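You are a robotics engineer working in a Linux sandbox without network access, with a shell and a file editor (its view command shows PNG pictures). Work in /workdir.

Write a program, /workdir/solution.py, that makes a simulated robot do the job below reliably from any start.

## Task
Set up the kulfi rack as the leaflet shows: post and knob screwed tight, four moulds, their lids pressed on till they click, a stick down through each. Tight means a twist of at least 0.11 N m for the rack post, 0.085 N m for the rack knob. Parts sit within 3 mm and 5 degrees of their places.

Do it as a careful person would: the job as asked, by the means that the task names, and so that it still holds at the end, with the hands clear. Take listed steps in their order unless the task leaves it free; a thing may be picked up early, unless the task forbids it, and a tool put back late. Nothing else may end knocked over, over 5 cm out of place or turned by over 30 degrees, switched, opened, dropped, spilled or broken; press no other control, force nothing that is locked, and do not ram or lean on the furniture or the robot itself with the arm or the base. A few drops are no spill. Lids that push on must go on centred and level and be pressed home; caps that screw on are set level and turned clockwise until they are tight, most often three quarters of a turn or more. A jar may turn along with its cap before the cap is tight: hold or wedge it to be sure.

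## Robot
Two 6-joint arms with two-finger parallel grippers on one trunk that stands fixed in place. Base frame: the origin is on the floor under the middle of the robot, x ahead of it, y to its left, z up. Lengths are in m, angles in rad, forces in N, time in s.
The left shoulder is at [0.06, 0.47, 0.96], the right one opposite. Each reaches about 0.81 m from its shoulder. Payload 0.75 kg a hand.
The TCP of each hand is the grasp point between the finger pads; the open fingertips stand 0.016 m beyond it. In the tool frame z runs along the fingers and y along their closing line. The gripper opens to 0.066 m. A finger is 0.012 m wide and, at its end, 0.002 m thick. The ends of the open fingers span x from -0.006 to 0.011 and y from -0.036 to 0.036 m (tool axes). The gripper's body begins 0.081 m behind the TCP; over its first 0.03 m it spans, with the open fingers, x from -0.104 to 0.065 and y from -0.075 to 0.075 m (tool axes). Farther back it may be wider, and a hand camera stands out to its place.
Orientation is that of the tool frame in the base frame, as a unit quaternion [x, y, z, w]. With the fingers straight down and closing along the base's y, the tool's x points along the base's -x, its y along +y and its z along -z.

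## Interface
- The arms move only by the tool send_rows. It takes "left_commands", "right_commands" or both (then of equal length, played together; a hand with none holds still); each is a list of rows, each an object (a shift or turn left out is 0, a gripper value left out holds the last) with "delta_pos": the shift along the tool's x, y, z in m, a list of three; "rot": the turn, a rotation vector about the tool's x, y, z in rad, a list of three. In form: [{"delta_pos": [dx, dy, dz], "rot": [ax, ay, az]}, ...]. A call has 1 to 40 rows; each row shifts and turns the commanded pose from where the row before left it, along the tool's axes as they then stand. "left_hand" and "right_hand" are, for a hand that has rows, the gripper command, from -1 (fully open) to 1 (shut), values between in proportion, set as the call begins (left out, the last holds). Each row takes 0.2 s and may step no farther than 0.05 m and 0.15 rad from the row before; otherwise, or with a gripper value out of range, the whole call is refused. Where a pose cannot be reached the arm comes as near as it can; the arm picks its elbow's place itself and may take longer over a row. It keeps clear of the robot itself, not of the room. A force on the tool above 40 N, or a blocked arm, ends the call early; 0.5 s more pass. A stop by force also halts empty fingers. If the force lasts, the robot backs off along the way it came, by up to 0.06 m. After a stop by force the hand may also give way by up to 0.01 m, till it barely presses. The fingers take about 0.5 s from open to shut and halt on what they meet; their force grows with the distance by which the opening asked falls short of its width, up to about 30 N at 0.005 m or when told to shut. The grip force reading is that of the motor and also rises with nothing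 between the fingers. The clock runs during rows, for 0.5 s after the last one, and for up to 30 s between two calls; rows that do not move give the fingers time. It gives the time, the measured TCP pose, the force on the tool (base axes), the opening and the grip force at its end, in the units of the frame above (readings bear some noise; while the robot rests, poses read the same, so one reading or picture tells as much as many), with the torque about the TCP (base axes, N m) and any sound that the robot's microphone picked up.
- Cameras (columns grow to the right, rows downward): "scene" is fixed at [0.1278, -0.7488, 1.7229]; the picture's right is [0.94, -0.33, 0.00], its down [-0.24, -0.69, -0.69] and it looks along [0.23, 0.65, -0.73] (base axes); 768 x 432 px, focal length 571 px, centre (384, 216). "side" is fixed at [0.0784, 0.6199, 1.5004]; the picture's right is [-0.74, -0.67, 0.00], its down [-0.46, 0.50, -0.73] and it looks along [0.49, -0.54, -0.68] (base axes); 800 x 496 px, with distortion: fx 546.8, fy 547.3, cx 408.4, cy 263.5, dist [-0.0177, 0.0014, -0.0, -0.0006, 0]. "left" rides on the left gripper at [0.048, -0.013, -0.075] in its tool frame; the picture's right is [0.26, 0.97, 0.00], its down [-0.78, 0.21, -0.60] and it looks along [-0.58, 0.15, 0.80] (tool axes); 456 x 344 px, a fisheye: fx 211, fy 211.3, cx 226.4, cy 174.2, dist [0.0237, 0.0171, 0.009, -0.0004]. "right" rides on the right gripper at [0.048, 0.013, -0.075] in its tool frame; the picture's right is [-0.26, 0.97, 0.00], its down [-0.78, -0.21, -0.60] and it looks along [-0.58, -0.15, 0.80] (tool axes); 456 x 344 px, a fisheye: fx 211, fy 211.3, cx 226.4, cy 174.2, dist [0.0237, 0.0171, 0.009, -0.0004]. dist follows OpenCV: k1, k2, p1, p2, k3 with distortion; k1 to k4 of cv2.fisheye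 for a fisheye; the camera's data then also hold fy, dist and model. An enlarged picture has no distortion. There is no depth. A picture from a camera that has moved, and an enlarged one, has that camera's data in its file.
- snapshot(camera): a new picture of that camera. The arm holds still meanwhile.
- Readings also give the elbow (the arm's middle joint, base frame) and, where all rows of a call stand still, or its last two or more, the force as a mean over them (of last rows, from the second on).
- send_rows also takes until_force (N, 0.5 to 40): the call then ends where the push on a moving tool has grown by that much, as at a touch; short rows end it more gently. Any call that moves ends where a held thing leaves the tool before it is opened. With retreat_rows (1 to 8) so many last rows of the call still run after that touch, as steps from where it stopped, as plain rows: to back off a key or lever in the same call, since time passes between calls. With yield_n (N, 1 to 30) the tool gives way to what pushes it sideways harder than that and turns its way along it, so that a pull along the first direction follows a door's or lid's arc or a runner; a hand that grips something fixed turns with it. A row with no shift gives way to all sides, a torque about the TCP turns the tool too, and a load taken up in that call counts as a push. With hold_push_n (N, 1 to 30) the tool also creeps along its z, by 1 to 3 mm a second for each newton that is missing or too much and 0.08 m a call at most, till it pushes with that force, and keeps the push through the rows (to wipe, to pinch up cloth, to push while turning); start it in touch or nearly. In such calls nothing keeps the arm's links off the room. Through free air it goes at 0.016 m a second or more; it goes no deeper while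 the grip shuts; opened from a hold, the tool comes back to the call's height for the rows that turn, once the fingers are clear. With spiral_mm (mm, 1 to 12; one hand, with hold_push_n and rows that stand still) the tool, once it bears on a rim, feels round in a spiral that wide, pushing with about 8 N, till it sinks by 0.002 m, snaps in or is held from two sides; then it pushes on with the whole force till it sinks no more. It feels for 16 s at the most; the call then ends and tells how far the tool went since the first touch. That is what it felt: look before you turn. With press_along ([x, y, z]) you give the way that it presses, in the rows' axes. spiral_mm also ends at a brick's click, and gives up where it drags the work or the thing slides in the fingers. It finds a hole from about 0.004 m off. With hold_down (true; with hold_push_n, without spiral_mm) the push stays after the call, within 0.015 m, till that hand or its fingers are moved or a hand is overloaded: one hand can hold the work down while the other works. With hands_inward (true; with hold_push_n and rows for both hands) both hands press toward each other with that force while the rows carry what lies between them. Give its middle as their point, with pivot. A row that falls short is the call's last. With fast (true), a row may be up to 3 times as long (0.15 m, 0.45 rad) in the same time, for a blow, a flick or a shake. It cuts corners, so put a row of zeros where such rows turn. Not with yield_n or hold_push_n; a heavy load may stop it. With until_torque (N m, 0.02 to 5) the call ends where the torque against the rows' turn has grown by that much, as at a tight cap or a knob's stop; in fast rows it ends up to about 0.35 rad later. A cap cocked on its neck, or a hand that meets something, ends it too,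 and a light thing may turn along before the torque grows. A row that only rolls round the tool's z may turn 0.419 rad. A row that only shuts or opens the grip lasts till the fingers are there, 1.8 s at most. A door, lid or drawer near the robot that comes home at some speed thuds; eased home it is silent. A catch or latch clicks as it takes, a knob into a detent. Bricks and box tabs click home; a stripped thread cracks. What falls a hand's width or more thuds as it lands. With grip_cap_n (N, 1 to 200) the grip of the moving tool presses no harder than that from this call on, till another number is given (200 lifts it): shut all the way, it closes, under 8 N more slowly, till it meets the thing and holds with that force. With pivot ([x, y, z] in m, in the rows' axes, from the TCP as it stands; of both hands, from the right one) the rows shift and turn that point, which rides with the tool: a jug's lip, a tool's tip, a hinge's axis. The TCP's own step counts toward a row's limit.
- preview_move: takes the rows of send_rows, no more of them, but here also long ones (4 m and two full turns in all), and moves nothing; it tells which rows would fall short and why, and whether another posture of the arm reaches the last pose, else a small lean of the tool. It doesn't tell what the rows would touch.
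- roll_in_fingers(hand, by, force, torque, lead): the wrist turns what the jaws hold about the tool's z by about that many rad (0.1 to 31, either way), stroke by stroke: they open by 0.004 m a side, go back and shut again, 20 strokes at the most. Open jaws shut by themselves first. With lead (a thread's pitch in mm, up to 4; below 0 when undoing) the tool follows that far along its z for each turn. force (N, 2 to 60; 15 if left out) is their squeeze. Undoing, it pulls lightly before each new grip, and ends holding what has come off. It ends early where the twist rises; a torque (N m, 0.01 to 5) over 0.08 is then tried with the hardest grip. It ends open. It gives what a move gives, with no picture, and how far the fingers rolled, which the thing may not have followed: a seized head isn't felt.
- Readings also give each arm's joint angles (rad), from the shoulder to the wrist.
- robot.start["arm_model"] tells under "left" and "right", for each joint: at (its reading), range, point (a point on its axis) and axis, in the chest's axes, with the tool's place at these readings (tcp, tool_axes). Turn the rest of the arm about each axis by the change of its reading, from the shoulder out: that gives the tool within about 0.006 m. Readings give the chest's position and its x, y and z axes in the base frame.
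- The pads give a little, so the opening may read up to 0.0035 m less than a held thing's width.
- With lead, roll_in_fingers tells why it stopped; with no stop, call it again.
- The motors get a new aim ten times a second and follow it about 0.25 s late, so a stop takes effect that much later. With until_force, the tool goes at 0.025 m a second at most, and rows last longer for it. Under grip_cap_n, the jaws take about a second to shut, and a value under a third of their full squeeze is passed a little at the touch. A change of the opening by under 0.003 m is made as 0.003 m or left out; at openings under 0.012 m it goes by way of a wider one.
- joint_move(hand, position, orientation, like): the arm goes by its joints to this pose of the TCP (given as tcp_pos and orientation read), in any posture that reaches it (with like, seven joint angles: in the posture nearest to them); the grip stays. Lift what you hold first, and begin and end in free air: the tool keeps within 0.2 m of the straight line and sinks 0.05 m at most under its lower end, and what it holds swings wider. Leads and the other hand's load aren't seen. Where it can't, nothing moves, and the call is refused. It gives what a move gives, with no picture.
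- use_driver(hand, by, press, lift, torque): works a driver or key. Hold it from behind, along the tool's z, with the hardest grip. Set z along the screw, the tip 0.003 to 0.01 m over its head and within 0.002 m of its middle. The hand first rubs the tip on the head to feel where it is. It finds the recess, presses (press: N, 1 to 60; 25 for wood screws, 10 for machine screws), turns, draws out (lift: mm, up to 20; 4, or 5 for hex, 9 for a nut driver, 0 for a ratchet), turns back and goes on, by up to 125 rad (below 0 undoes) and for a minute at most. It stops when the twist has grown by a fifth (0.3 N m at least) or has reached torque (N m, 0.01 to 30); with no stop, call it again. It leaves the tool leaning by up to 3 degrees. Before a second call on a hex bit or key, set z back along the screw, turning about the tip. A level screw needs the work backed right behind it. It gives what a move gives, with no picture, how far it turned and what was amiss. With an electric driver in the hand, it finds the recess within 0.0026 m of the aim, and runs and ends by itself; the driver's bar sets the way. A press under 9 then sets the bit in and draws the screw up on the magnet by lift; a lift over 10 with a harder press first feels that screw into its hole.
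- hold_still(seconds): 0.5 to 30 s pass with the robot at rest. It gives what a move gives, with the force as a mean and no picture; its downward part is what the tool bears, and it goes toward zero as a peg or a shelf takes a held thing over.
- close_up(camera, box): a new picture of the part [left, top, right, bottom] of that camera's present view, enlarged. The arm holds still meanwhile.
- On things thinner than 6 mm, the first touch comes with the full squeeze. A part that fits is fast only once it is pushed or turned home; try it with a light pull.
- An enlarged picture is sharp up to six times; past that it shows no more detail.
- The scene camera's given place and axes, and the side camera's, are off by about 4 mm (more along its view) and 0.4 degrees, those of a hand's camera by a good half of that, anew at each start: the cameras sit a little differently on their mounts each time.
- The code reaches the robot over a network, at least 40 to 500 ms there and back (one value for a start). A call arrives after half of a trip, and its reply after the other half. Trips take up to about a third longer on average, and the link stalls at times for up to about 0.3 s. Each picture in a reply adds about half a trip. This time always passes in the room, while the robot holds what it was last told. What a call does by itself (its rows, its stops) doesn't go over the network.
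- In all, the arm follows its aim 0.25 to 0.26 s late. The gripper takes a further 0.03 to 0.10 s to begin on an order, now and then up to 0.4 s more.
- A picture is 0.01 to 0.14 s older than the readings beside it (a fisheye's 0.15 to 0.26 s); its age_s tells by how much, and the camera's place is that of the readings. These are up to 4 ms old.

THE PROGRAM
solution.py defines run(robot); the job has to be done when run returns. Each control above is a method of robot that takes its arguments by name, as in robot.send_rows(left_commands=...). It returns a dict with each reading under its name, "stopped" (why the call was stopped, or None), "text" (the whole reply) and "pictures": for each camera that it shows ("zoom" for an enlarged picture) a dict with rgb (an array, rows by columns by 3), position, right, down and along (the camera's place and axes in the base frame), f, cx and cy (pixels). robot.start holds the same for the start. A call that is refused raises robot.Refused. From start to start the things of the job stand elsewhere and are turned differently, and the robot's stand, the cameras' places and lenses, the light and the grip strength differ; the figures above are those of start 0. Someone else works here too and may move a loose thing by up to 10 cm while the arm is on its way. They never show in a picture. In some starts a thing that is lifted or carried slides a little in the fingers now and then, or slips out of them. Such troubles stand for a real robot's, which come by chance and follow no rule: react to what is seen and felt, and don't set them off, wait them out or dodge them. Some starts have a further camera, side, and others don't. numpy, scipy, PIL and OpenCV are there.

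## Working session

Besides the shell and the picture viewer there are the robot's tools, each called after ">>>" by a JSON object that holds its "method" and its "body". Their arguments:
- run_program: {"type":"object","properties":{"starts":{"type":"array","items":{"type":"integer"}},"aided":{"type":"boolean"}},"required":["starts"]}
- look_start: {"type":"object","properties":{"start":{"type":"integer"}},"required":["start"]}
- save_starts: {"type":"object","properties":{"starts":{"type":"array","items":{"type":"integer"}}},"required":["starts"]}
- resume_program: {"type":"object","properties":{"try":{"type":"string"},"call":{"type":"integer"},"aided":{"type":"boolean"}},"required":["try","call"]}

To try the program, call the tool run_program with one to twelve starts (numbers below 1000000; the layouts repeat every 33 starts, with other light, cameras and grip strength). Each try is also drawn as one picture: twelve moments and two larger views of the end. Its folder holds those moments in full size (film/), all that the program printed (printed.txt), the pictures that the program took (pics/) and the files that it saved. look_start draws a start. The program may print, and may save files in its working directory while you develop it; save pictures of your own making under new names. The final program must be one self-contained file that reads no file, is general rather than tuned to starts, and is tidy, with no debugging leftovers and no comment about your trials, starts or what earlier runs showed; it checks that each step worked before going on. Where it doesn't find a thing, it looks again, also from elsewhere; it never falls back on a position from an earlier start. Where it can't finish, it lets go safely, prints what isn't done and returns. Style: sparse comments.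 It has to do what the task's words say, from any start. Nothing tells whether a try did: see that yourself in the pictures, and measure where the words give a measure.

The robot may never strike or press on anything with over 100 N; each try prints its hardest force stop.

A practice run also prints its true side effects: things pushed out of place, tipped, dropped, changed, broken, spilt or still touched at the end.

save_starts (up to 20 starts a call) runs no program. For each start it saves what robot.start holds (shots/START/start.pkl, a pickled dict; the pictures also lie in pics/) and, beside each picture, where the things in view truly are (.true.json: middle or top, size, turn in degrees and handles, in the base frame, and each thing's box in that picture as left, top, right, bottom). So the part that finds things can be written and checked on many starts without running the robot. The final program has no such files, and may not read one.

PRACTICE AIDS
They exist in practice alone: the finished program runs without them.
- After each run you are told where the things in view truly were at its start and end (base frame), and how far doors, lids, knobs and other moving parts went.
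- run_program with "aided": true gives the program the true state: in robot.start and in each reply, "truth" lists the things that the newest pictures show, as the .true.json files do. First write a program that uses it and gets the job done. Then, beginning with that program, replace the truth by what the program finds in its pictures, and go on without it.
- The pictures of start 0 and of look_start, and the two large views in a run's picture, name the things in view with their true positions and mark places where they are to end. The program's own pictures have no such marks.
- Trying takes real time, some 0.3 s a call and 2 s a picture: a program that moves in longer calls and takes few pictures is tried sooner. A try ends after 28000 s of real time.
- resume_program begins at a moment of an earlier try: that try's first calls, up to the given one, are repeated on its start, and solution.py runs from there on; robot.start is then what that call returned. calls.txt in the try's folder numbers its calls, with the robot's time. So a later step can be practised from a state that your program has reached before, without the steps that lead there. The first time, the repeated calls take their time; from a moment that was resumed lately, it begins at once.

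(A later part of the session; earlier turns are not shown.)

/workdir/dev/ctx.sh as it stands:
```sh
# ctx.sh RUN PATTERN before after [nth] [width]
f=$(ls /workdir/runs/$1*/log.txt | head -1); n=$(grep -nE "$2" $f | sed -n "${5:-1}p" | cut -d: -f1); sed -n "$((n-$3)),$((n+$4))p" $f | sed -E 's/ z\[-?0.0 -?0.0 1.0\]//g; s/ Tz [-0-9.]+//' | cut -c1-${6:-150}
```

>>> {"method": "run_program", "body": {"starts": [1097,1130,1098,1091,1092,1093,1099,1101,1102,1104,1109,1112]}}

```text
start 1097: the program ran to its end; ended at 1274 s after 588 calls; force stops 0; side effects: none; picture: runs/031_start1097/film.png
truly, at the start (base frame, m): kulfi mould middle [0.436, 0.13, 0.775], turned -90.0 degrees; bamboo stick middle [0.529, -0.2, 0.809], turned -90.0 degrees; kulfi mould middle [0.436, 0.205, 0.775], turned -90.0 degrees; bamboo stick middle [0.529, -0.235, 0.809], turned -90.0 degrees; kulfi mould middle [0.436, 0.28, 0.775], turned -90.0 degrees; bamboo stick middle [0.529, -0.27, 0.809], turned -90.0 degrees; kulfi mould middle [0.436, 0.355, 0.775], turned -90.0 degrees; bamboo stick middle [0.529, -0.305, 0.809], turned -90.0 degrees; rack post middle [0.304, 0.18, 0.796], turned -90.0 degrees; rack knob middle [0.259, 0.117, 0.757], turned 135.0 degrees; mould lid middle [0.266, -0.284, 0.753], turned -179.0 degrees; mould lid middle [0.622, -0.161, 0.747], turned 121.0 degrees; mould lid middle [0.342, -0.332, 0.753], turned -99.0 degrees; mould lid middle [0.352, -0.092, 0.753], turned -8.0 degrees; kulfi rack middle [0.469, -0.02, 0.794], turned -90.0 degrees; green parts board middle [0.419, -0.02, 0.756], turned -90.0 degrees
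truly, at the end (base frame, m): kulfi mould middle [0.337, -0.034, 0.804], turned -176.0 degrees; bamboo stick middle [0.337, -0.035, 0.827], turned -57.0 degrees; kulfi mould middle [0.411, -0.057, 0.804], turned 87.0 degrees; bamboo stick middle [0.412, -0.057, 0.827], turned 87.0 degrees; kulfi mould middle [0.387, -0.131, 0.804], turned -4.0 degrees; bamboo stick middle [0.388, -0.131, 0.827], turned -50.0 degrees; kulfi mould middle [0.313, -0.107, 0.804], turned 27.0 degrees; bamboo stick middle [0.312, -0.107, 0.828], turned -78.0 degrees; rack post middle [0.362, -0.083, 0.893], turned 12.0 degrees; rack knob middle [0.362, -0.083, 0.953], turned -63.0 degrees; mould lid middle [0.387, -0.131, 0.853], turned 137.0 degrees; mould lid middle [0.313, -0.107, 0.853], turned 82.0 degrees; mould lid middle [0.411, -0.057, 0.853], turned 89.0 degrees; mould lid middle [0.337, -0.034, 0.853], turned -86.0 degrees; kulfi rack middle [0.362, -0.083, 0.794], turned 72.0 degrees
post: tight at 0.27 N m
knob: tight at 0.34 N m
The kulfi rack is set up.

start 1130: the program ran to its end; ended at 1019 s after 609 calls; force stops 0; side effects: none; picture: runs/031_start1130/film.png
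truly, at the start (base frame, m): kulfi mould middle [0.436, 0.13, 0.775], turned -90.0 degrees; bamboo stick middle [0.529, -0.2, 0.809], turned -90.0 degrees; kulfi mould middle [0.436, 0.205, 0.775], turned -90.0 degrees; bamboo stick middle [0.529, -0.235, 0.809], turned -90.0 degrees; kulfi mould middle [0.436, 0.28, 0.775], turned -90.0 degrees; bamboo stick middle [0.529, -0.27, 0.809], turned -90.0 degrees; kulfi mould middle [0.436, 0.355, 0.775], turned -90.0 degrees; bamboo stick middle [0.529, -0.305, 0.809], turned -90.0 degrees; rack post middle [0.304, 0.18, 0.796], turned -90.0 degrees; rack knob middle [0.259, 0.117, 0.757], turned 135.0 degrees; mould lid middle [0.266, -0.284, 0.753], turned -179.0 degrees; mould lid middle [0.622, -0.161, 0.747], turned 121.0 degrees; mould lid middle [0.342, -0.332, 0.753], turned -99.0 degrees; mould lid middle [0.352, -0.092, 0.753], turned -8.0 degrees; kulfi rack middle [0.469, -0.02, 0.794], turned -90.0 degrees; green parts board middle [0.419, -0.02, 0.756], turned -90.0 degrees
truly, at the end (base frame, m): kulfi mould middle [0.332, -0.057, 0.804], turned -155.0 degrees; bamboo stick middle [0.331, -0.058, 0.827], turned 161.0 degrees; kulfi mould middle [0.385, -0.151, 0.804], turned 30.0 degrees; bamboo stick middle [0.314, -0.13, 0.827], turned -56.0 degrees; kulfi mould middle [0.405, -0.076, 0.804], turned -13.0 degrees; bamboo stick middle [0.405, -0.076, 0.827], turned 167.0 degrees; kulfi mould middle [0.315, -0.131, 0.804], turned 31.0 degrees; bamboo stick middle [0.385, -0.151, 0.828], turned 140.0 degrees; rack post middle [0.359, -0.104, 0.893], turned 1.0 degrees; rack knob middle [0.359, -0.104, 0.953], turned -74.0 degrees; mould lid middle [0.385, -0.151, 0.853], turned 166.0 degrees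; mould lid middle [0.315, -0.131, 0.853], turned 89.0 degrees; mould lid middle [0.406, -0.076, 0.854], turned -40.0 degrees; mould lid middle [0.332, -0.057, 0.853], turned -71.0 degrees; kulfi rack middle [0.359, -0.104, 0.794], turned 76.0 degrees
post: tight at 0.34 N m
knob: tight at 0.48 N m
The kulfi rack is set up.

start 1098: the program ran to its end; ended at 1281 s after 685 calls; force stops 0; side effects: none; picture: runs/031_start1098/film.png
truly, at the start (base frame, m): kulfi mould middle [0.536, -0.02, 0.775], turned -90.0 degrees; bamboo stick middle [0.629, -0.35, 0.809], turned -90.0 degrees; kulfi mould middle [0.536, 0.055, 0.775], turned -90.0 degrees; bamboo stick middle [0.629, -0.385, 0.809], turned -90.0 degrees; kulfi mould middle [0.536, 0.13, 0.775], turned -90.0 degrees; bamboo stick middle [0.629, -0.42, 0.809], turned -90.0 degrees; kulfi mould middle [0.536, 0.205, 0.775], turned -90.0 degrees; bamboo stick middle [0.629, -0.455, 0.809], turned -90.0 degrees; rack post middle [0.404, 0.03, 0.796], turned -90.0 degrees; rack knob middle [0.373, 0.112, 0.757], turned 137.0 degrees; mould lid middle [0.598, -0.552, 0.753], turned -33.0 degrees; mould lid middle [0.397, -0.229, 0.753], turned -131.0 degrees; mould lid middle [0.393, -0.04, 0.753], turned 140.0 degrees; mould lid middle [0.71, -0.453, 0.749], turned 80.0 degrees; dish brush middle [-0.05, -0.848, 0.93], turned 180.0 degrees; kulfi rack middle [0.569, -0.17, 0.794], turned -90.0 degrees
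truly, at the end (base frame, m): kulfi mould middle [0.412, -0.199, 0.804], turned -37.0 degrees; bamboo stick middle [0.411, -0.2, 0.827], turned -50.0 degrees; kulfi mould middle [0.364, -0.14, 0.804], turned -43.0 degrees; bamboo stick middle [0.423, -0.091, 0.827], turned -167.0 degrees; kulfi mould middle [0.423, -0.092, 0.804], turned -137.0 degrees; bamboo stick middle [0.472, -0.152, 0.827], turned 49.0 degrees; kulfi mould middle [0.471, -0.152, 0.804], turned 144.0 degrees; bamboo stick middle [0.364, -0.141, 0.827], turned -54.0 degrees; rack post middle [0.417, -0.145, 0.893], turned 129.0 degrees; rack knob middle [0.417, -0.145, 0.953], turned -4.0 degrees; mould lid middle [0.423, -0.092, 0.853], turned -98.0 degrees; mould lid middle [0.47, -0.152, 0.854], turned 87.0 degrees; mould lid middle [0.364, -0.14, 0.853], turned 81.0 degrees; mould lid middle [0.412, -0.199, 0.853], turned 121.0 degrees; kulfi rack middle [0.417, -0.145, 0.794], turned 128.0 degrees; green parts board middle [0.519, -0.17, 0.756], turned -90.0 degrees
post: tight at 0.36 N m
knob: tight at 0.27 N m
lid 4: a lid has moved
lid 4: the lid did not go in
The kulfi rack is set up.

start 1091: the program ran to its end; ended at 1358 s after 701 calls; force stops 0; side effects: none; picture: runs/031_start1091/film.png
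truly, at the start (base frame, m): kulfi mould middle [0.486, 0.13, 0.775], turned -90.0 degrees; bamboo stick middle [0.579, -0.2, 0.809], turned -90.0 degrees; kulfi mould middle [0.486, 0.205, 0.775], turned -90.0 degrees; bamboo stick middle [0.579, -0.235, 0.809], turned -90.0 degrees; kulfi mould middle [0.486, 0.28, 0.775], turned -90.0 degrees; bamboo stick middle [0.579, -0.27, 0.809], turned -90.0 degrees; kulfi mould middle [0.486, 0.355, 0.775], turned -90.0 degrees; bamboo stick middle [0.579, -0.305, 0.809], turned -90.0 degrees; rack post middle [0.354, 0.18, 0.796], turned -90.0 degrees; rack knob middle [0.314, 0.331, 0.757], turned 60.0 degrees; mould lid middle [0.395, -0.002, 0.753], turned -40.0 degrees; mould lid middle [0.637, -0.25, 0.753], turned 41.0 degrees; mould lid middle [0.513, -0.354, 0.753], turned -77.0 degrees; mould lid middle [0.339, -0.299, 0.753], turned 59.0 degrees; kulfi rack middle [0.519, -0.02, 0.794], turned -90.0 degrees; green parts board middle [0.469, -0.02, 0.756], turned -90.0 degrees
truly, at the end (base frame, m): kulfi mould middle [0.356, -0.065, 0.804], turned -87.0 degrees; bamboo stick middle [0.412, -0.157, 0.827], turned -3.0 degrees; kulfi mould middle [0.413, -0.157, 0.804], turned 28.0 degrees; bamboo stick middle [0.338, -0.142, 0.827], turned 167.0 degrees; kulfi mould middle [0.429, -0.082, 0.804], turned 134.0 degrees; bamboo stick middle [0.43, -0.082, 0.827], turned 44.0 degrees; kulfi mould middle [0.338, -0.141, 0.804], turned 50.0 degrees; bamboo stick middle [0.357, -0.065, 0.827], turned -142.0 degrees; rack post middle [0.383, -0.112, 0.893], turned 18.0 degrees; rack knob middle [0.383, -0.112, 0.953], turned 93.0 degrees; mould lid middle [0.356, -0.065, 0.853], turned -152.0 degrees; mould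 lid middle [0.338, -0.141, 0.853], turned 77.0 degrees; mould lid middle [0.429, -0.082, 0.853], turned -13.0 degrees; mould lid middle [0.413, -0.157, 0.853], turned 56.0 degrees; kulfi rack middle [0.383, -0.112, 0.794], turned 77.0 degrees
post: tight at 0.38 N m
knob: tight at 0.47 N m
lid 2: the lid did not go in
stick 2: the stick did not go in
The kulfi rack is set up.

start 1092: the program ran to its end; ended at 1348 s after 628 calls; force stops 0; side effects: none; picture: runs/031_start1092/film.png
truly, at the start (base frame, m): kulfi mould middle [0.436, 0.13, 0.775], turned -90.0 degrees; bamboo stick middle [0.529, -0.2, 0.809], turned -90.0 degrees; kulfi mould middle [0.436, 0.205, 0.775], turned -90.0 degrees; bamboo stick middle [0.529, -0.235, 0.809], turned -90.0 degrees; kulfi mould middle [0.436, 0.28, 0.775], turned -90.0 degrees; bamboo stick middle [0.529, -0.27, 0.809], turned -90.0 degrees; kulfi mould middle [0.436, 0.355, 0.775], turned -90.0 degrees; bamboo stick middle [0.529, -0.305, 0.809], turned -90.0 degrees; rack post middle [0.304, 0.18, 0.796], turned -90.0 degrees; rack knob middle [0.27, 0.277, 0.757], turned 28.0 degrees; mould lid middle [0.442, -0.226, 0.753], turned -99.0 degrees; mould lid middle [0.424, -0.384, 0.753], turned 153.0 degrees; mould lid middle [0.612, -0.172, 0.749], turned 100.0 degrees; mould lid middle [0.321, -0.071, 0.753], turned -9.0 degrees; kulfi rack middle [0.469, -0.02, 0.794], turned -90.0 degrees; green parts board middle [0.419, -0.02, 0.756], turned -90.0 degrees
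truly, at the end (base frame, m): kulfi mould middle [0.333, -0.047, 0.804], turned -168.0 degrees; bamboo stick middle [0.334, -0.047, 0.828], turned 146.0 degrees; kulfi mould middle [0.404, -0.072, 0.804], turned 102.0 degrees; bamboo stick middle [0.404, -0.072, 0.828], turned -64.0 degrees; kulfi mould middle [0.38, -0.145, 0.804], turned 69.0 degrees; bamboo stick middle [0.308, -0.12, 0.827], turned -73.0 degrees; kulfi mould middle [0.308, -0.119, 0.804], turned 45.0 degrees; bamboo stick middle [0.38, -0.146, 0.827], turned -50.0 degrees; rack post middle [0.356, -0.096, 0.893], turned 11.0 degrees; rack knob middle [0.356, -0.096, 0.953], turned -96.0 degrees; mould lid middle [0.38, -0.145, 0.853], turned -45.0 degrees; mould lid middle [0.404, -0.072, 0.853], turned -12.0 degrees; mould lid middle [0.308, -0.119, 0.853], turned 122.0 degrees; mould lid middle [0.333, -0.047, 0.853], turned -126.0 degrees; kulfi rack middle [0.356, -0.096, 0.794], turned 71.0 degrees
post: tight at 0.38 N m
knob: tight at 0.52 N m
The kulfi rack is set up.

start 1093: the program ran to its end; ended at 1118 s after 650 calls; force stops 0; side effects: none; picture: runs/031_start1093/film.png
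truly, at the start (base frame, m): kulfi mould middle [0.436, 0.08, 0.775], turned -90.0 degrees; bamboo stick middle [0.529, -0.25, 0.809], turned -90.0 degrees; kulfi mould middle [0.436, 0.155, 0.775], turned -90.0 degrees; bamboo stick middle [0.529, -0.285, 0.809], turned -90.0 degrees; kulfi mould middle [0.436, 0.23, 0.775], turned -90.0 degrees; bamboo stick middle [0.529, -0.32, 0.809], turned -90.0 degrees; kulfi mould middle [0.436, 0.305, 0.775], turned -90.0 degrees; bamboo stick middle [0.529, -0.355, 0.809], turned -90.0 degrees; rack post middle [0.304, 0.13, 0.796], turned -90.0 degrees; rack knob middle [0.246, 0.277, 0.757], turned 102.0 degrees; mould lid middle [0.622, -0.305, 0.747], turned 66.0 degrees; mould lid middle [0.469, -0.423, 0.753], turned -4.0 degrees; mould lid middle [0.377, -0.297, 0.753], turned 151.0 degrees; mould lid middle [0.298, -0.16, 0.753], turned -42.0 degrees; kulfi rack middle [0.469, -0.07, 0.794], turned -90.0 degrees; green parts board middle [0.419, -0.07, 0.756], turned -90.0 degrees
truly, at the end (base frame, m): kulfi mould middle [0.309, -0.094, 0.804], turned -101.0 degrees; bamboo stick middle [0.309, -0.093, 0.827], turned -107.0 degrees; kulfi mould middle [0.377, -0.06, 0.804], turned -167.0 degrees; bamboo stick middle [0.411, -0.125, 0.827], turned -55.0 degrees; kulfi mould middle [0.411, -0.126, 0.804], turned 41.0 degrees; bamboo stick middle [0.377, -0.06, 0.827], turned -56.0 degrees; kulfi mould middle [0.344, -0.162, 0.804], turned 2.0 degrees; bamboo stick middle [0.344, -0.161, 0.827], turned -14.0 degrees; rack post middle [0.36, -0.112, 0.893], turned 41.0 degrees; rack knob middle [0.36, -0.112, 0.953], turned -87.0 degrees; mould lid middle [0.344, -0.162, 0.853], turned 124.0 degrees; mould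 lid middle [0.411, -0.126, 0.853], turned 39.0 degrees; mould lid middle [0.377, -0.06, 0.853], turned 3.0 degrees; mould lid middle [0.309, -0.094, 0.853], turned -138.0 degrees; kulfi rack middle [0.36, -0.112, 0.794], turned 27.0 degrees
post: tight at 0.46 N m
knob: the knob is not where it was
knob: tight at 0.54 N m
The kulfi rack is set up.

start 1099: the program ran to its end; ended at 1134 s after 602 calls; force stops 0; side effects: none; picture: runs/031_start1099/film.png
truly, at the start (base frame, m): kulfi mould middle [0.436, 0.08, 0.775], turned -90.0 degrees; bamboo stick middle [0.529, -0.25, 0.809], turned -90.0 degrees; kulfi mould middle [0.436, 0.155, 0.775], turned -90.0 degrees; bamboo stick middle [0.529, -0.285, 0.809], turned -90.0 degrees; kulfi mould middle [0.436, 0.23, 0.775], turned -90.0 degrees; bamboo stick middle [0.529, -0.32, 0.809], turned -90.0 degrees; kulfi mould middle [0.436, 0.305, 0.775], turned -90.0 degrees; bamboo stick middle [0.529, -0.355, 0.809], turned -90.0 degrees; rack post middle [0.304, 0.13, 0.796], turned -90.0 degrees; rack knob middle [0.59, 0.069, 0.757], turned 56.0 degrees; mould lid middle [0.608, -0.299, 0.75], turned 103.0 degrees; mould lid middle [0.27, -0.16, 0.753], turned -138.0 degrees; mould lid middle [0.258, -0.346, 0.753], turned -16.0 degrees; mould lid middle [0.585, -0.208, 0.753], turned -75.0 degrees; kulfi rack middle [0.469, -0.07, 0.794], turned -90.0 degrees; green parts board middle [0.419, -0.07, 0.756], turned -90.0 degrees
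truly, at the end (base frame, m): kulfi mould middle [0.359, -0.107, 0.804], turned -74.0 degrees; bamboo stick middle [0.424, -0.066, 0.827], turned 163.0 degrees; kulfi mould middle [0.423, -0.067, 0.804], turned -164.0 degrees; bamboo stick middle [0.359, -0.106, 0.827], turned 167.0 degrees; kulfi mould middle [0.398, -0.173, 0.804], turned -15.0 degrees; bamboo stick middle [0.399, -0.173, 0.827], turned -45.0 degrees; kulfi mould middle [0.463, -0.134, 0.804], turned 76.0 degrees; bamboo stick middle [0.463, -0.134, 0.827], turned -45.0 degrees; rack post middle [0.409, -0.12, 0.893], turned -59.0 degrees; rack knob middle [0.409, -0.12, 0.953], turned -167.0 degrees; mould lid middle [0.359, -0.107, 0.853], turned 106.0 degrees; mould lid middle [0.423, -0.067, 0.853], turned 85.0 degrees; mould lid middle [0.398, -0.173, 0.853], turned -119.0 degrees; mould lid middle [0.463, -0.134, 0.853], turned 55.0 degrees; kulfi rack middle [0.409, -0.12, 0.794], turned 31.0 degrees
post: tight at 0.41 N m
knob: tight at 0.60 N m
The kulfi rack is set up.

start 1101: the program ran to its end; ended at 1135 s after 579 calls; force stops 0; side effects: none; picture: runs/031_start1101/film.png
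truly, at the start (base frame, m): kulfi mould middle [0.436, 0.03, 0.775], turned -90.0 degrees; bamboo stick middle [0.529, -0.3, 0.809], turned -90.0 degrees; kulfi mould middle [0.436, 0.105, 0.775], turned -90.0 degrees; bamboo stick middle [0.529, -0.335, 0.809], turned -90.0 degrees; kulfi mould middle [0.436, 0.18, 0.775], turned -90.0 degrees; bamboo stick middle [0.529, -0.37, 0.809], turned -90.0 degrees; kulfi mould middle [0.436, 0.255, 0.775], turned -90.0 degrees; bamboo stick middle [0.529, -0.405, 0.809], turned -90.0 degrees; rack post middle [0.304, 0.08, 0.796], turned -90.0 degrees; rack knob middle [0.28, 0.262, 0.757], turned 83.0 degrees; mould lid middle [0.43, -0.46, 0.753], turned 113.0 degrees; mould lid middle [0.394, -0.365, 0.753], turned 91.0 degrees; mould lid middle [0.593, -0.113, 0.753], turned 70.0 degrees; mould lid middle [0.581, -0.324, 0.753], turned 62.0 degrees; kulfi rack middle [0.469, -0.12, 0.794], turned -90.0 degrees; green parts board middle [0.419, -0.12, 0.756], turned -90.0 degrees
truly, at the end (base frame, m): kulfi mould middle [0.335, -0.077, 0.804], turned -165.0 degrees; bamboo stick middle [0.312, -0.148, 0.827], turned 90.0 degrees; kulfi mould middle [0.386, -0.173, 0.804], turned 29.0 degrees; bamboo stick middle [0.409, -0.097, 0.827], turned 87.0 degrees; kulfi mould middle [0.408, -0.098, 0.804], turned 123.0 degrees; bamboo stick middle [0.386, -0.174, 0.827], turned 21.0 degrees; kulfi mould middle [0.312, -0.148, 0.804], turned 28.0 degrees; bamboo stick middle [0.335, -0.076, 0.827], turned 163.0 degrees; rack post middle [0.36, -0.124, 0.893], turned 74.0 degrees; rack knob middle [0.36, -0.124, 0.953], turned -23.0 degrees; mould lid middle [0.335, -0.077, 0.853], turned 158.0 degrees; mould lid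 middle [0.408, -0.098, 0.853], turned -45.0 degrees; mould lid middle [0.386, -0.173, 0.853], turned 126.0 degrees; mould lid middle [0.312, -0.148, 0.853], turned -88.0 degrees; kulfi rack middle [0.36, -0.124, 0.794], turned 74.0 degrees; green parts board middle [0.419, -0.12, 0.756], turned -90.0 degrees
post: tight at 0.34 N m
knob: tight at 0.45 N m
The kulfi rack is set up.

start 1102: the program ran to its end; ended at 1068 s after 583 calls; force stops 0; side effects: none; picture: runs/031_start1102/film.png
truly, at the start (base frame, m): kulfi mould middle [0.486, 0.03, 0.775], turned -90.0 degrees; bamboo stick middle [0.579, -0.3, 0.809], turned -90.0 degrees; kulfi mould middle [0.486, 0.105, 0.775], turned -90.0 degrees; bamboo stick middle [0.579, -0.335, 0.809], turned -90.0 degrees; kulfi mould middle [0.486, 0.18, 0.775], turned -90.0 degrees; bamboo stick middle [0.579, -0.37, 0.809], turned -90.0 degrees; kulfi mould middle [0.486, 0.255, 0.775], turned -90.0 degrees; bamboo stick middle [0.579, -0.405, 0.809], turned -90.0 degrees; rack post middle [0.354, 0.08, 0.796], turned -90.0 degrees; rack knob middle [0.328, 0.216, 0.757], turned 125.0 degrees; mould lid middle [0.37, -0.176, 0.753], turned -117.0 degrees; mould lid middle [0.488, -0.266, 0.753], turned 118.0 degrees; mould lid middle [0.665, -0.205, 0.748], turned 110.0 degrees; mould lid middle [0.402, -0.413, 0.753], turned -81.0 degrees; kulfi rack middle [0.519, -0.12, 0.794], turned -90.0 degrees; green parts board middle [0.469, -0.12, 0.756], turned -90.0 degrees
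truly, at the end (base frame, m): kulfi mould middle [0.386, -0.144, 0.804], turned -6.0 degrees; bamboo stick middle [0.417, -0.074, 0.827], turned 97.0 degrees; kulfi mould middle [0.346, -0.045, 0.804], turned 172.0 degrees; bamboo stick middle [0.345, -0.045, 0.827], turned -57.0 degrees; kulfi mould middle [0.318, -0.115, 0.804], turned -113.0 degrees; bamboo stick middle [0.318, -0.116, 0.827], turned -82.0 degrees; kulfi mould middle [0.417, -0.075, 0.804], turned -155.0 degrees; bamboo stick middle [0.386, -0.145, 0.828], turned -29.0 degrees; rack post middle [0.367, -0.095, 0.893], turned -82.0 degrees; rack knob middle [0.367, -0.095, 0.953], turned -4.0 degrees; mould lid middle [0.386, -0.144, 0.853], turned -84.0 degrees; mould lid middle [0.417, -0.075, 0.853], turned -175.0 degrees; mould lid middle [0.318, -0.115, 0.853], turned 57.0 degrees; mould lid middle [0.346, -0.045, 0.853], turned 177.0 degrees; kulfi rack middle [0.367, -0.095, 0.794], turned -113.0 degrees
post: tight at 0.34 N m
knob: tight at 0.39 N m
lid 3: the lid is not where it was
The kulfi rack is set up.

start 1104: the program ran to its end; ended at 1342 s after 629 calls; force stops 0; side effects: none; picture: runs/031_start1104/film.png
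truly, at the start (base frame, m): kulfi mould middle [0.386, 0.08, 0.775], turned -90.0 degrees; bamboo stick middle [0.479, -0.25, 0.809], turned -90.0 degrees; kulfi mould middle [0.386, 0.155, 0.775], turned -90.0 degrees; bamboo stick middle [0.479, -0.285, 0.809], turned -90.0 degrees; kulfi mould middle [0.386, 0.23, 0.775], turned -90.0 degrees; bamboo stick middle [0.479, -0.32, 0.809], turned -90.0 degrees; kulfi mould middle [0.386, 0.305, 0.775], turned -90.0 degrees; bamboo stick middle [0.479, -0.355, 0.809], turned -90.0 degrees; rack post middle [0.254, 0.13, 0.796], turned -90.0 degrees; rack knob middle [0.532, 0.046, 0.757], turned -58.0 degrees; mould lid middle [0.293, -0.028, 0.753], turned 59.0 degrees; mould lid middle [0.249, -0.134, 0.753], turned -86.0 degrees; mould lid middle [0.505, -0.403, 0.753], turned -158.0 degrees; mould lid middle [0.408, -0.344, 0.753], turned -66.0 degrees; kulfi rack middle [0.419, -0.07, 0.794], turned -90.0 degrees; green parts board middle [0.369, -0.07, 0.756], turned -90.0 degrees
truly, at the end (base frame, m): kulfi mould middle [0.355, -0.038, 0.804], turned -69.0 degrees; bamboo stick middle [0.427, -0.057, 0.827], turned 40.0 degrees; kulfi mould middle [0.408, -0.131, 0.804], turned 19.0 degrees; bamboo stick middle [0.355, -0.037, 0.827], turned 163.0 degrees; kulfi mould middle [0.428, -0.057, 0.804], turned 150.0 degrees; bamboo stick middle [0.409, -0.13, 0.827], turned -97.0 degrees; kulfi mould middle [0.335, -0.112, 0.804], turned 27.0 degrees; bamboo stick middle [0.334, -0.111, 0.827], turned -29.0 degrees; rack post middle [0.381, -0.085, 0.893], turned 75.0 degrees; rack knob middle [0.381, -0.085, 0.953], turned 123.0 degrees; mould lid middle [0.355, -0.038, 0.853], turned 178.0 degrees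; mould lid middle [0.335, -0.112, 0.853], turned 174.0 degrees; mould lid middle [0.428, -0.057, 0.853], turned -85.0 degrees; mould lid middle [0.408, -0.131, 0.853], turned 58.0 degrees; kulfi rack middle [0.381, -0.085, 0.794], turned 75.0 degrees
bringing the rack within reach: a lid has moved
post: tight at 0.26 N m
knob: tight at 0.46 N m
lid 3: the lid did not go in
The kulfi rack is set up.

start 1109: the program ran to its end; ended at 1023 s after 576 calls; force stops 0; side effects: none; picture: runs/031_start1109/film.png
truly, at the start (base frame, m): kulfi mould middle [0.386, 0.13, 0.775], turned -90.0 degrees; bamboo stick middle [0.479, -0.2, 0.809], turned -90.0 degrees; kulfi mould middle [0.386, 0.205, 0.775], turned -90.0 degrees; bamboo stick middle [0.479, -0.235, 0.809], turned -90.0 degrees; kulfi mould middle [0.386, 0.28, 0.775], turned -90.0 degrees; bamboo stick middle [0.479, -0.27, 0.809], turned -90.0 degrees; kulfi mould middle [0.386, 0.355, 0.775], turned -90.0 degrees; bamboo stick middle [0.479, -0.305, 0.809], turned -90.0 degrees; rack post middle [0.254, 0.18, 0.796], turned -90.0 degrees; rack knob middle [0.481, 0.329, 0.757], turned 51.0 degrees; mould lid middle [0.408, -0.388, 0.753], turned 42.0 degrees; mould lid middle [0.555, -0.277, 0.751], turned 92.0 degrees; mould lid middle [0.337, -0.229, 0.753], turned 78.0 degrees; mould lid middle [0.244, -0.019, 0.753], turned 109.0 degrees; kulfi rack middle [0.419, -0.02, 0.794], turned -90.0 degrees; green parts board middle [0.369, -0.02, 0.756], turned -90.0 degrees
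truly, at the end (base frame, m): kulfi mould middle [0.347, -0.039, 0.804], turned -89.0 degrees; bamboo stick middle [0.401, -0.133, 0.827], turned -60.0 degrees; kulfi mould middle [0.401, -0.133, 0.804], turned 48.0 degrees; bamboo stick middle [0.423, -0.059, 0.828], turned -63.0 degrees; kulfi mould middle [0.422, -0.059, 0.804], turned 90.0 degrees; bamboo stick middle [0.328, -0.115, 0.827], turned -52.0 degrees; kulfi mould middle [0.329, -0.114, 0.804], turned 1.0 degrees; bamboo stick middle [0.346, -0.038, 0.827], turned -168.0 degrees; rack post middle [0.374, -0.086, 0.893], turned 75.0 degrees; rack knob middle [0.374, -0.086, 0.953], turned -87.0 degrees; mould lid middle [0.347, -0.039, 0.853], turned -47.0 degrees; mould lid middle [0.329, -0.114, 0.853], turned 76.0 degrees; mould lid middle [0.401, -0.133, 0.853], turned 20.0 degrees; mould lid middle [0.422, -0.059, 0.853], turned 119.0 degrees; kulfi rack middle [0.374, -0.086, 0.794], turned 75.0 degrees; stock pot lid middle [0.704, -0.55, 0.944], turned -78.0 degrees
post: tight at 0.32 N m
knob: tight at 0.51 N m
The kulfi rack is set up.

start 1112: the program ran to its end; ended at 1437 s after 783 calls; force stops 0; side effects: none; picture: runs/031_start1112/film.png
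truly, at the start (base frame, m): kulfi mould middle [0.486, 0.03, 0.775], turned -90.0 degrees; bamboo stick middle [0.579, -0.3, 0.809], turned -90.0 degrees; kulfi mould middle [0.486, 0.105, 0.775], turned -90.0 degrees; bamboo stick middle [0.579, -0.335, 0.809], turned -90.0 degrees; kulfi mould middle [0.486, 0.18, 0.775], turned -90.0 degrees; bamboo stick middle [0.579, -0.37, 0.809], turned -90.0 degrees; kulfi mould middle [0.486, 0.255, 0.775], turned -90.0 degrees; bamboo stick middle [0.579, -0.405, 0.809], turned -90.0 degrees; rack post middle [0.354, 0.08, 0.796], turned -90.0 degrees; rack knob middle [0.602, 0.156, 0.757], turned -165.0 degrees; mould lid middle [0.57, -0.479, 0.753], turned 162.0 degrees; mould lid middle [0.656, -0.353, 0.751], turned -129.0 degrees; mould lid middle [0.359, -0.038, 0.753], turned 95.0 degrees; mould lid middle [0.659, -0.139, 0.75], turned 113.0 degrees; kulfi rack middle [0.519, -0.12, 0.794], turned -90.0 degrees; green parts board middle [0.469, -0.12, 0.756], turned -90.0 degrees
truly, at the end (base frame, m): kulfi mould middle [0.339, -0.063, 0.804], turned -178.0 degrees; bamboo stick middle [0.413, -0.079, 0.827], turned 52.0 degrees; kulfi mould middle [0.413, -0.08, 0.804], turned 151.0 degrees; bamboo stick middle [0.32, -0.136, 0.828], turned 174.0 degrees; kulfi mould middle [0.392, -0.155, 0.804], turned 61.0 degrees; bamboo stick middle [0.339, -0.063, 0.827], turned -42.0 degrees; kulfi mould middle [0.32, -0.135, 0.804], turned -28.0 degrees; bamboo stick middle [0.391, -0.156, 0.827], turned 36.0 degrees; rack post middle [0.365, -0.108, 0.893], turned 48.0 degrees; rack knob middle [0.365, -0.108, 0.953], turned -44.0 degrees; mould lid middle [0.413, -0.08, 0.853], turned -114.0 degrees; mould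 lid middle [0.32, -0.135, 0.853], turned -42.0 degrees; mould lid middle [0.339, -0.063, 0.853], turned 16.0 degrees; mould lid middle [0.392, -0.155, 0.853], turned -145.0 degrees; kulfi rack middle [0.365, -0.108, 0.794], turned -14.0 degrees
post: tight at 0.38 N m
knob: tight at 0.47 N m
stick 2: the stick did not go in
stick 4: the stick did not go in
stick 4: the stick did not go in
stick 4: the stick did not go in
stick 4: the stick did not go in
The kulfi rack is set up.
```

```bash
cd /workdir; for s in 1130 1098; do echo == $s; grep -E "^## |snap|heard|left at|^enter|TROUBLE" runs/031_start$s/log.txt | sed -n '/## lid 1/,/## stick 1/p' | sed -E 's/ Tz [-0-9.]+//' | cut -c1-170; done; python3 dev/ent.py 031 | grep -v "   rad"
```

```text
== 1130
## lid 1 t 557 cpu 56
enter [0.78 0.97 -6.63] [-0.008 -0.004 1]
 . 623 r send 5 [327.9 -56.5 880.4] lag [5 8 20] F [-3 0 26] op 12.9 33 heard: snap
snap 32 [0.676 0.285 0.536]
left at <[-0.4 0.7 0.5] z[-0.005 0.012 1.0]> 0.677
## lid 2 t 629 cpu 64
enter [0.3 -0.2 -8.9] [0 -0.011 1]
 . 678 r send 5 [409.5 -79.4 874] lag [3 3 17] F [-5 -7 22] op 13.7 33 heard: snap
snap 27 [0.518 1.009 -0.19]
left at <[0.1 -1.1 0.7] z[0.004 -0.021 1.0]> 0.683
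## lid 3 t 685 cpu 70
enter [1.7 -0.9 -8.6] [-0.01 0.001 1]
 . 728 r send 5 [387.7 -152.5 874.8] lag [3 5 14] F [-6 -6 22] op 13.7 33 heard: snap
snap 27 [0.433 -0.379 0.069]
left at <[-2.1 -0.2 0.2] z[-0.002 0.001 1.0]> 0.527
## lid 4 t 735 cpu 75
enter [0.7 -0.3 -7.8] [0.008 0.008 1]
 . 785 r send 5 [308.8 -133 874.1] lag [5 7 16] F [-4 -8 28] op 13.2 33 heard: snap
snap 32 [0.838 0.233 0.294]
left at <[-1.4 -3.6 1.4] z[-0.002 -0.032 0.999]> 0.674
## stick 1 t 792 cpu 80
== 1098
## lid 1 t 670 cpu 55
enter [-0.2 0.4 -8.7] [-0.005 0.002 1]
 . 734 r send 5 [420.4 -86.3 874.5] lag [6 3 18] F [-1 -1 24] op 13.8 33 heard: snap
snap 27 [0.178 0.596 0.164]
left at <[-3.0 -2.5 1.1] z[-0.014 -0.019 1.0]> 0.618
## lid 2 t 741 cpu 61
enter [1.8 -0.3 -8.2] [-0.005 -0.023 1]
 . 798 r send 5 [466.9 -151.2 875.1] lag [5 5 16] F [-6 -4 22] op 13.3 33 heard: snap
snap 27 [0.644 0.938 0.286]
left at <[-3.2 2.0 2.4] z[-0.019 0.019 1.0]> 0.746
## lid 3 t 805 cpu 66
enter [1 1.1 -7.2] [0 -0.005 1]
 . 855 r send 5 [357.4 -136.5 874.8] lag [7 9 15] F [-1 0 24] op 12.9 33 heard: snap
snap 27 [0.7 0.94 1.26]
left at <[-0.5 0.8 1.0] z[-0.0 0.003 1.0]> 0.615
## lid 4 t 862 cpu 72
## clear stick <[629.8 -453.1 742.0] z[-0.005 0.004 1.0]> right <[403.4 31.9 742.0] z[0.0 0.0 1.0]> 0.213
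TROUBLE a lid has moved
enter [2.57 2.48 -0.12] [0.001 0 1]
enter [3.17 2.27 -0.69] [0.019 0.016 1]
TROUBLE the lid did not go in
enter [2.1 0.95 -6.27] [-0.009 -0.01 1]
 . 1026 r send 5 [404.3 -205.3 873.3] lag [5 6 12] F [-10 -3 24] op 13.8 33 heard: snap
snap 27 [1.05 1.17 0.41]
left at <[-2.7 -1.0 0.4] z[-0.022 -0.017 1.0]> 0.635
## stick 1 t 1034 cpu 84
Post 12 ok 12 over rad/tan mean [ 0.24 -0.15] sd [0.57 0.91] enter [0.25 0.07] [0.13 0.19]
Knob 12 ok 12 over rad/tan mean [0.14 0.01] sd [0.55 0.9 ] enter [-0.17 -0.09] [0.19 0.17]
Lid 51 ok 46 over rad/tan mean [ 0.48 -0.05] sd [0.78 0.79] enter [ 0.29 -0.22] [0.89 0.72]
      r [ 0.4 -2. ] [6.5 4.5] -> [ 2.9 -0.2] -0.16 FAIL
      r [1.  0.4] [5.5 3. ] -> [3.6 0.3] -0.12 FAIL
      r [0.5 0.3] [11.6  5.2] -> [2.8 0.3] 0.5 2nd
      r [0.  1.2] [7.7 3.5] -> [2.1 1.8] -0.44 FAIL
      r [-1.5  0.2] [5.3 2.8] -> [ 0.3 -1.2] 0.13 2nd
Stick 54 ok 47 over rad/tan mean [0.52 0.03] sd [0.93 0.9 ] enter [ 0.25 -0.09] [0.76 0.55]
      r [-0.6  0.2] [ 6.8 -0. ] -> [-3.6 -7.3] -10.4 FAIL
      r [ 1.1 -0.3] [6.8 2. ] -> [-0.1  0.2] -5.47 2nd
      r [ 1.2 -1.9] [8.3 3.8] -> [ 2.1 -1.9] -8.0 FAIL
      r [ 2.  -1.2] [7.3 3.8] -> [ 3.4 -0.4] -8.7 FAIL
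      r [-1.5  0.2] [8.7 1.2] -> [ 0.8 -1.8] -1.89 FAIL
      r [-0.5  0.5] [11.1  2.8] -> [-0.1  0.9] -0.959 FAIL
      r [ 1.4 -1.1] [6.1 5.2] -> [ 1.6 -0.8] -0.94 FAIL

l dz -99 -4 11 2nd 0 fail 0
l dz -4 -2.5 3 2nd 0 fail 0
l dz -2.5 -1.2 3 2nd 0 fail 0
l dz -1.2 0 1 2nd 0 fail 0
l dz 0 99 1 2nd 0 fail 0
r dz -99 -4 55 2nd 2 fail 5
r dz -4 -2.5 29 2nd 0 fail 1
r dz -2.5 -1.2 24 2nd 1 fail 2
r dz -1.2 0 2 2nd 0 fail 1
r dz 0 99 0 2nd 0 fail 0
```

```bash
cd /workdir; grep -E "^## |^over|dip|^enter|TROUBLE|^watch|^plan" runs/031_start1112/log.txt | sed -n '/## stick 4/,$p' | cut -c1-130; grep -hE "heard" runs/031_*/log.txt | sed -E 's/.*(heard.*)/\1/' | sort | uniq -c
```

```text
## stick 4 t 1208 cpu 88
plan Stick right 0.0228 ((2.7 r))
watch left True True
over [5.3 -7.5 13.2] [-0.022 0.04 0.999]
over [1.8 -1.7 8.9] [-0.011 -0.004 1]
over [3.1 -1.6 7.3] [-0.012 -0.013 1]
over [2.25 0.62 3.78] [-0.004 -0.014 1]
  dip 1.22 [1.46 0.63 -0.82]
  dip 4.82 [1.86 0.52 -5.48]
  dip 14 [1.8 3.5 -10.3]
enter [2.6 2.2 -8.7] [-0.005 -0.027 1]
  dip 14 [2.1 3.7 -8.4]
enter [2.27 2.37 -6.4] [-0.009 -0.028 1]
TROUBLE the stick did not go in
plan Stick right 0 ((4.3 r))
watch left True True
over [6.5 -7.2 12.1] [-0.034 0.057 0.998]
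over [0.3 -1 8.7] [-0.005 0.001 1]
over [-1.13 -1.01 1.24] [-0.001 0 1]
  dip 3.76 [0.37 -0.27 -2.25]
  dip 6.25 [1.45 0.07 -2.74]
  dip 7.74 [1.98 1.15 -3]
  dip 10 [1.29 3.14 -2.95]
enter [1.88 -0.65 -1.89] [-0.005 -0.006 1]
  dip 6.89 [3.78 1.34 -1.35]
  dip 5.35 [2.33 0.52 -1.25]
  dip 6.25 [2.52 0.93 -1.26]
  dip 8.26 [2.62 1.14 -1.35]
enter [3.28 0.08 -0.57] [-0.018 0.001 1]
TROUBLE the stick did not go in
plan Stick right 0 ((6.2 r))
watch left True False
over [6.7 -8.5 15] [-0.037 0.053 0.998]
over [2.8 -2 12.3] [-0.01 0.002 1]
over [1.66 -2.27 6.88] [-0.002 0.003 1]
over [1.43 -2.44 4.22] [-0.003 0.001 1]
over [-0.3 -1.4 11] [0.004 0.002 1]
over [1.1 -0.4 11.1] [-0.003 -0.001 1]
over [-0.67 -0.01 2.85] [0.002 -0.004 1]
  dip 2.15 [-0.31 -0.05 -1.03]
  dip 5.03 [-0.32 0.88 -1.35]
  dip 6.35 [-0.39 1.23 -1.37]
  dip 8.37 [-1.32 4.16 -1.33]
enter [-0.721 0.496 -0.959] [0.002 0.003 1]
  dip 5.96 [-0.2 2.49 -0.47]
  dip 4.47 [-1.1 2.33 -0.62]
  dip 5.62 [-0.94 2.69 -0.63]
  dip 7.63 [0.23 3.31 -0.74]
enter [0.7 1.79 -0.51] [-0.008 0.011 1]
TROUBLE the stick did not go in
plan Stick right 0 ((8.2 r))
watch left True True
over [3 -3.6 12.9] [-0.012 0.007 1]
over [2.8 -1.8 11] [-0.014 0.002 1]
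over [1.4 -1.1 7.6] [-0.013 0.001 1]
over [1.11 -1.19 6.12] [-0.011 0.003 1]
over [1.7 0.29 5.18] [-0.01 0.002 1]
  dip -0.185 [1.53 0.74 1.08]
  dip 2.92 [1.11 1.78 -1.25]
  dip 6.25 [1.03 3.14 -1.28]
  dip 8.28 [-0.7 5.88 -1.35]
enter [1.66 0.67 -0.94] [-0.021 0.01 1]
  dip 5.94 [0.24 2.03 -0.55]
  dip 4.55 [0.31 1.86 -0.73]
  dip 5.73 [0.3 2.49 -0.74]
  dip 7.74 [0.36 3.16 -0.75]
enter [2.14 0.51 0.29] [-0.019 -0.005 1]
TROUBLE the stick did not go in
plan Stick right 0 ((10.3 r))
watch left True False
over [3.4 -5.2 13.4] [-0.005 0.017 1]
over [3.4 -2 12.5] [-0.009 0.01 1]
over [1.3 -1.6 7.7] [-0.007 0.011 1]
over [-1 -2.04 3.22] [-0.002 0.012 1]
  dip 1.78 [-0.22 -0.04 -1.65]
  dip 5.65 [0.56 -0.29 -5.73]
  dip 14 [0.8 -0.2 -12.2]
enter [0.5 -2.1 -13.3] [-0.008 0.025 1]
## all t 1423 cpu 100
## end t 1437 cpu 100
      2 heard: pop
     48 heard: snap
```

```bash
cd /workdir; ls; grep -n "heard: pop" runs/031_*/log.txt | head; grep -c "heard: pop" runs/0[23]*/log.txt | grep -v ":0"
```

```text
__pycache__
dev
out
pics
runs
shots
solution.py
start0
runs/031_start1098/log.txt:911: . 1147 r send 4 open 0.019 [471 -148.7 883.9] lag [2 0 -10] F [1 0 4] Tz 0.09 op 18.7 0 heard: pop
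runs/031_start1130/log.txt:797: . 912 r send 4 open 0.019 [411.7 -81.8 887] lag [0 -2 -7] F [-1 0 4] Tz 0.13 op 19.3 0 heard: pop
runs/031_start1098/log.txt:1
runs/031_start1130/log.txt:1
```

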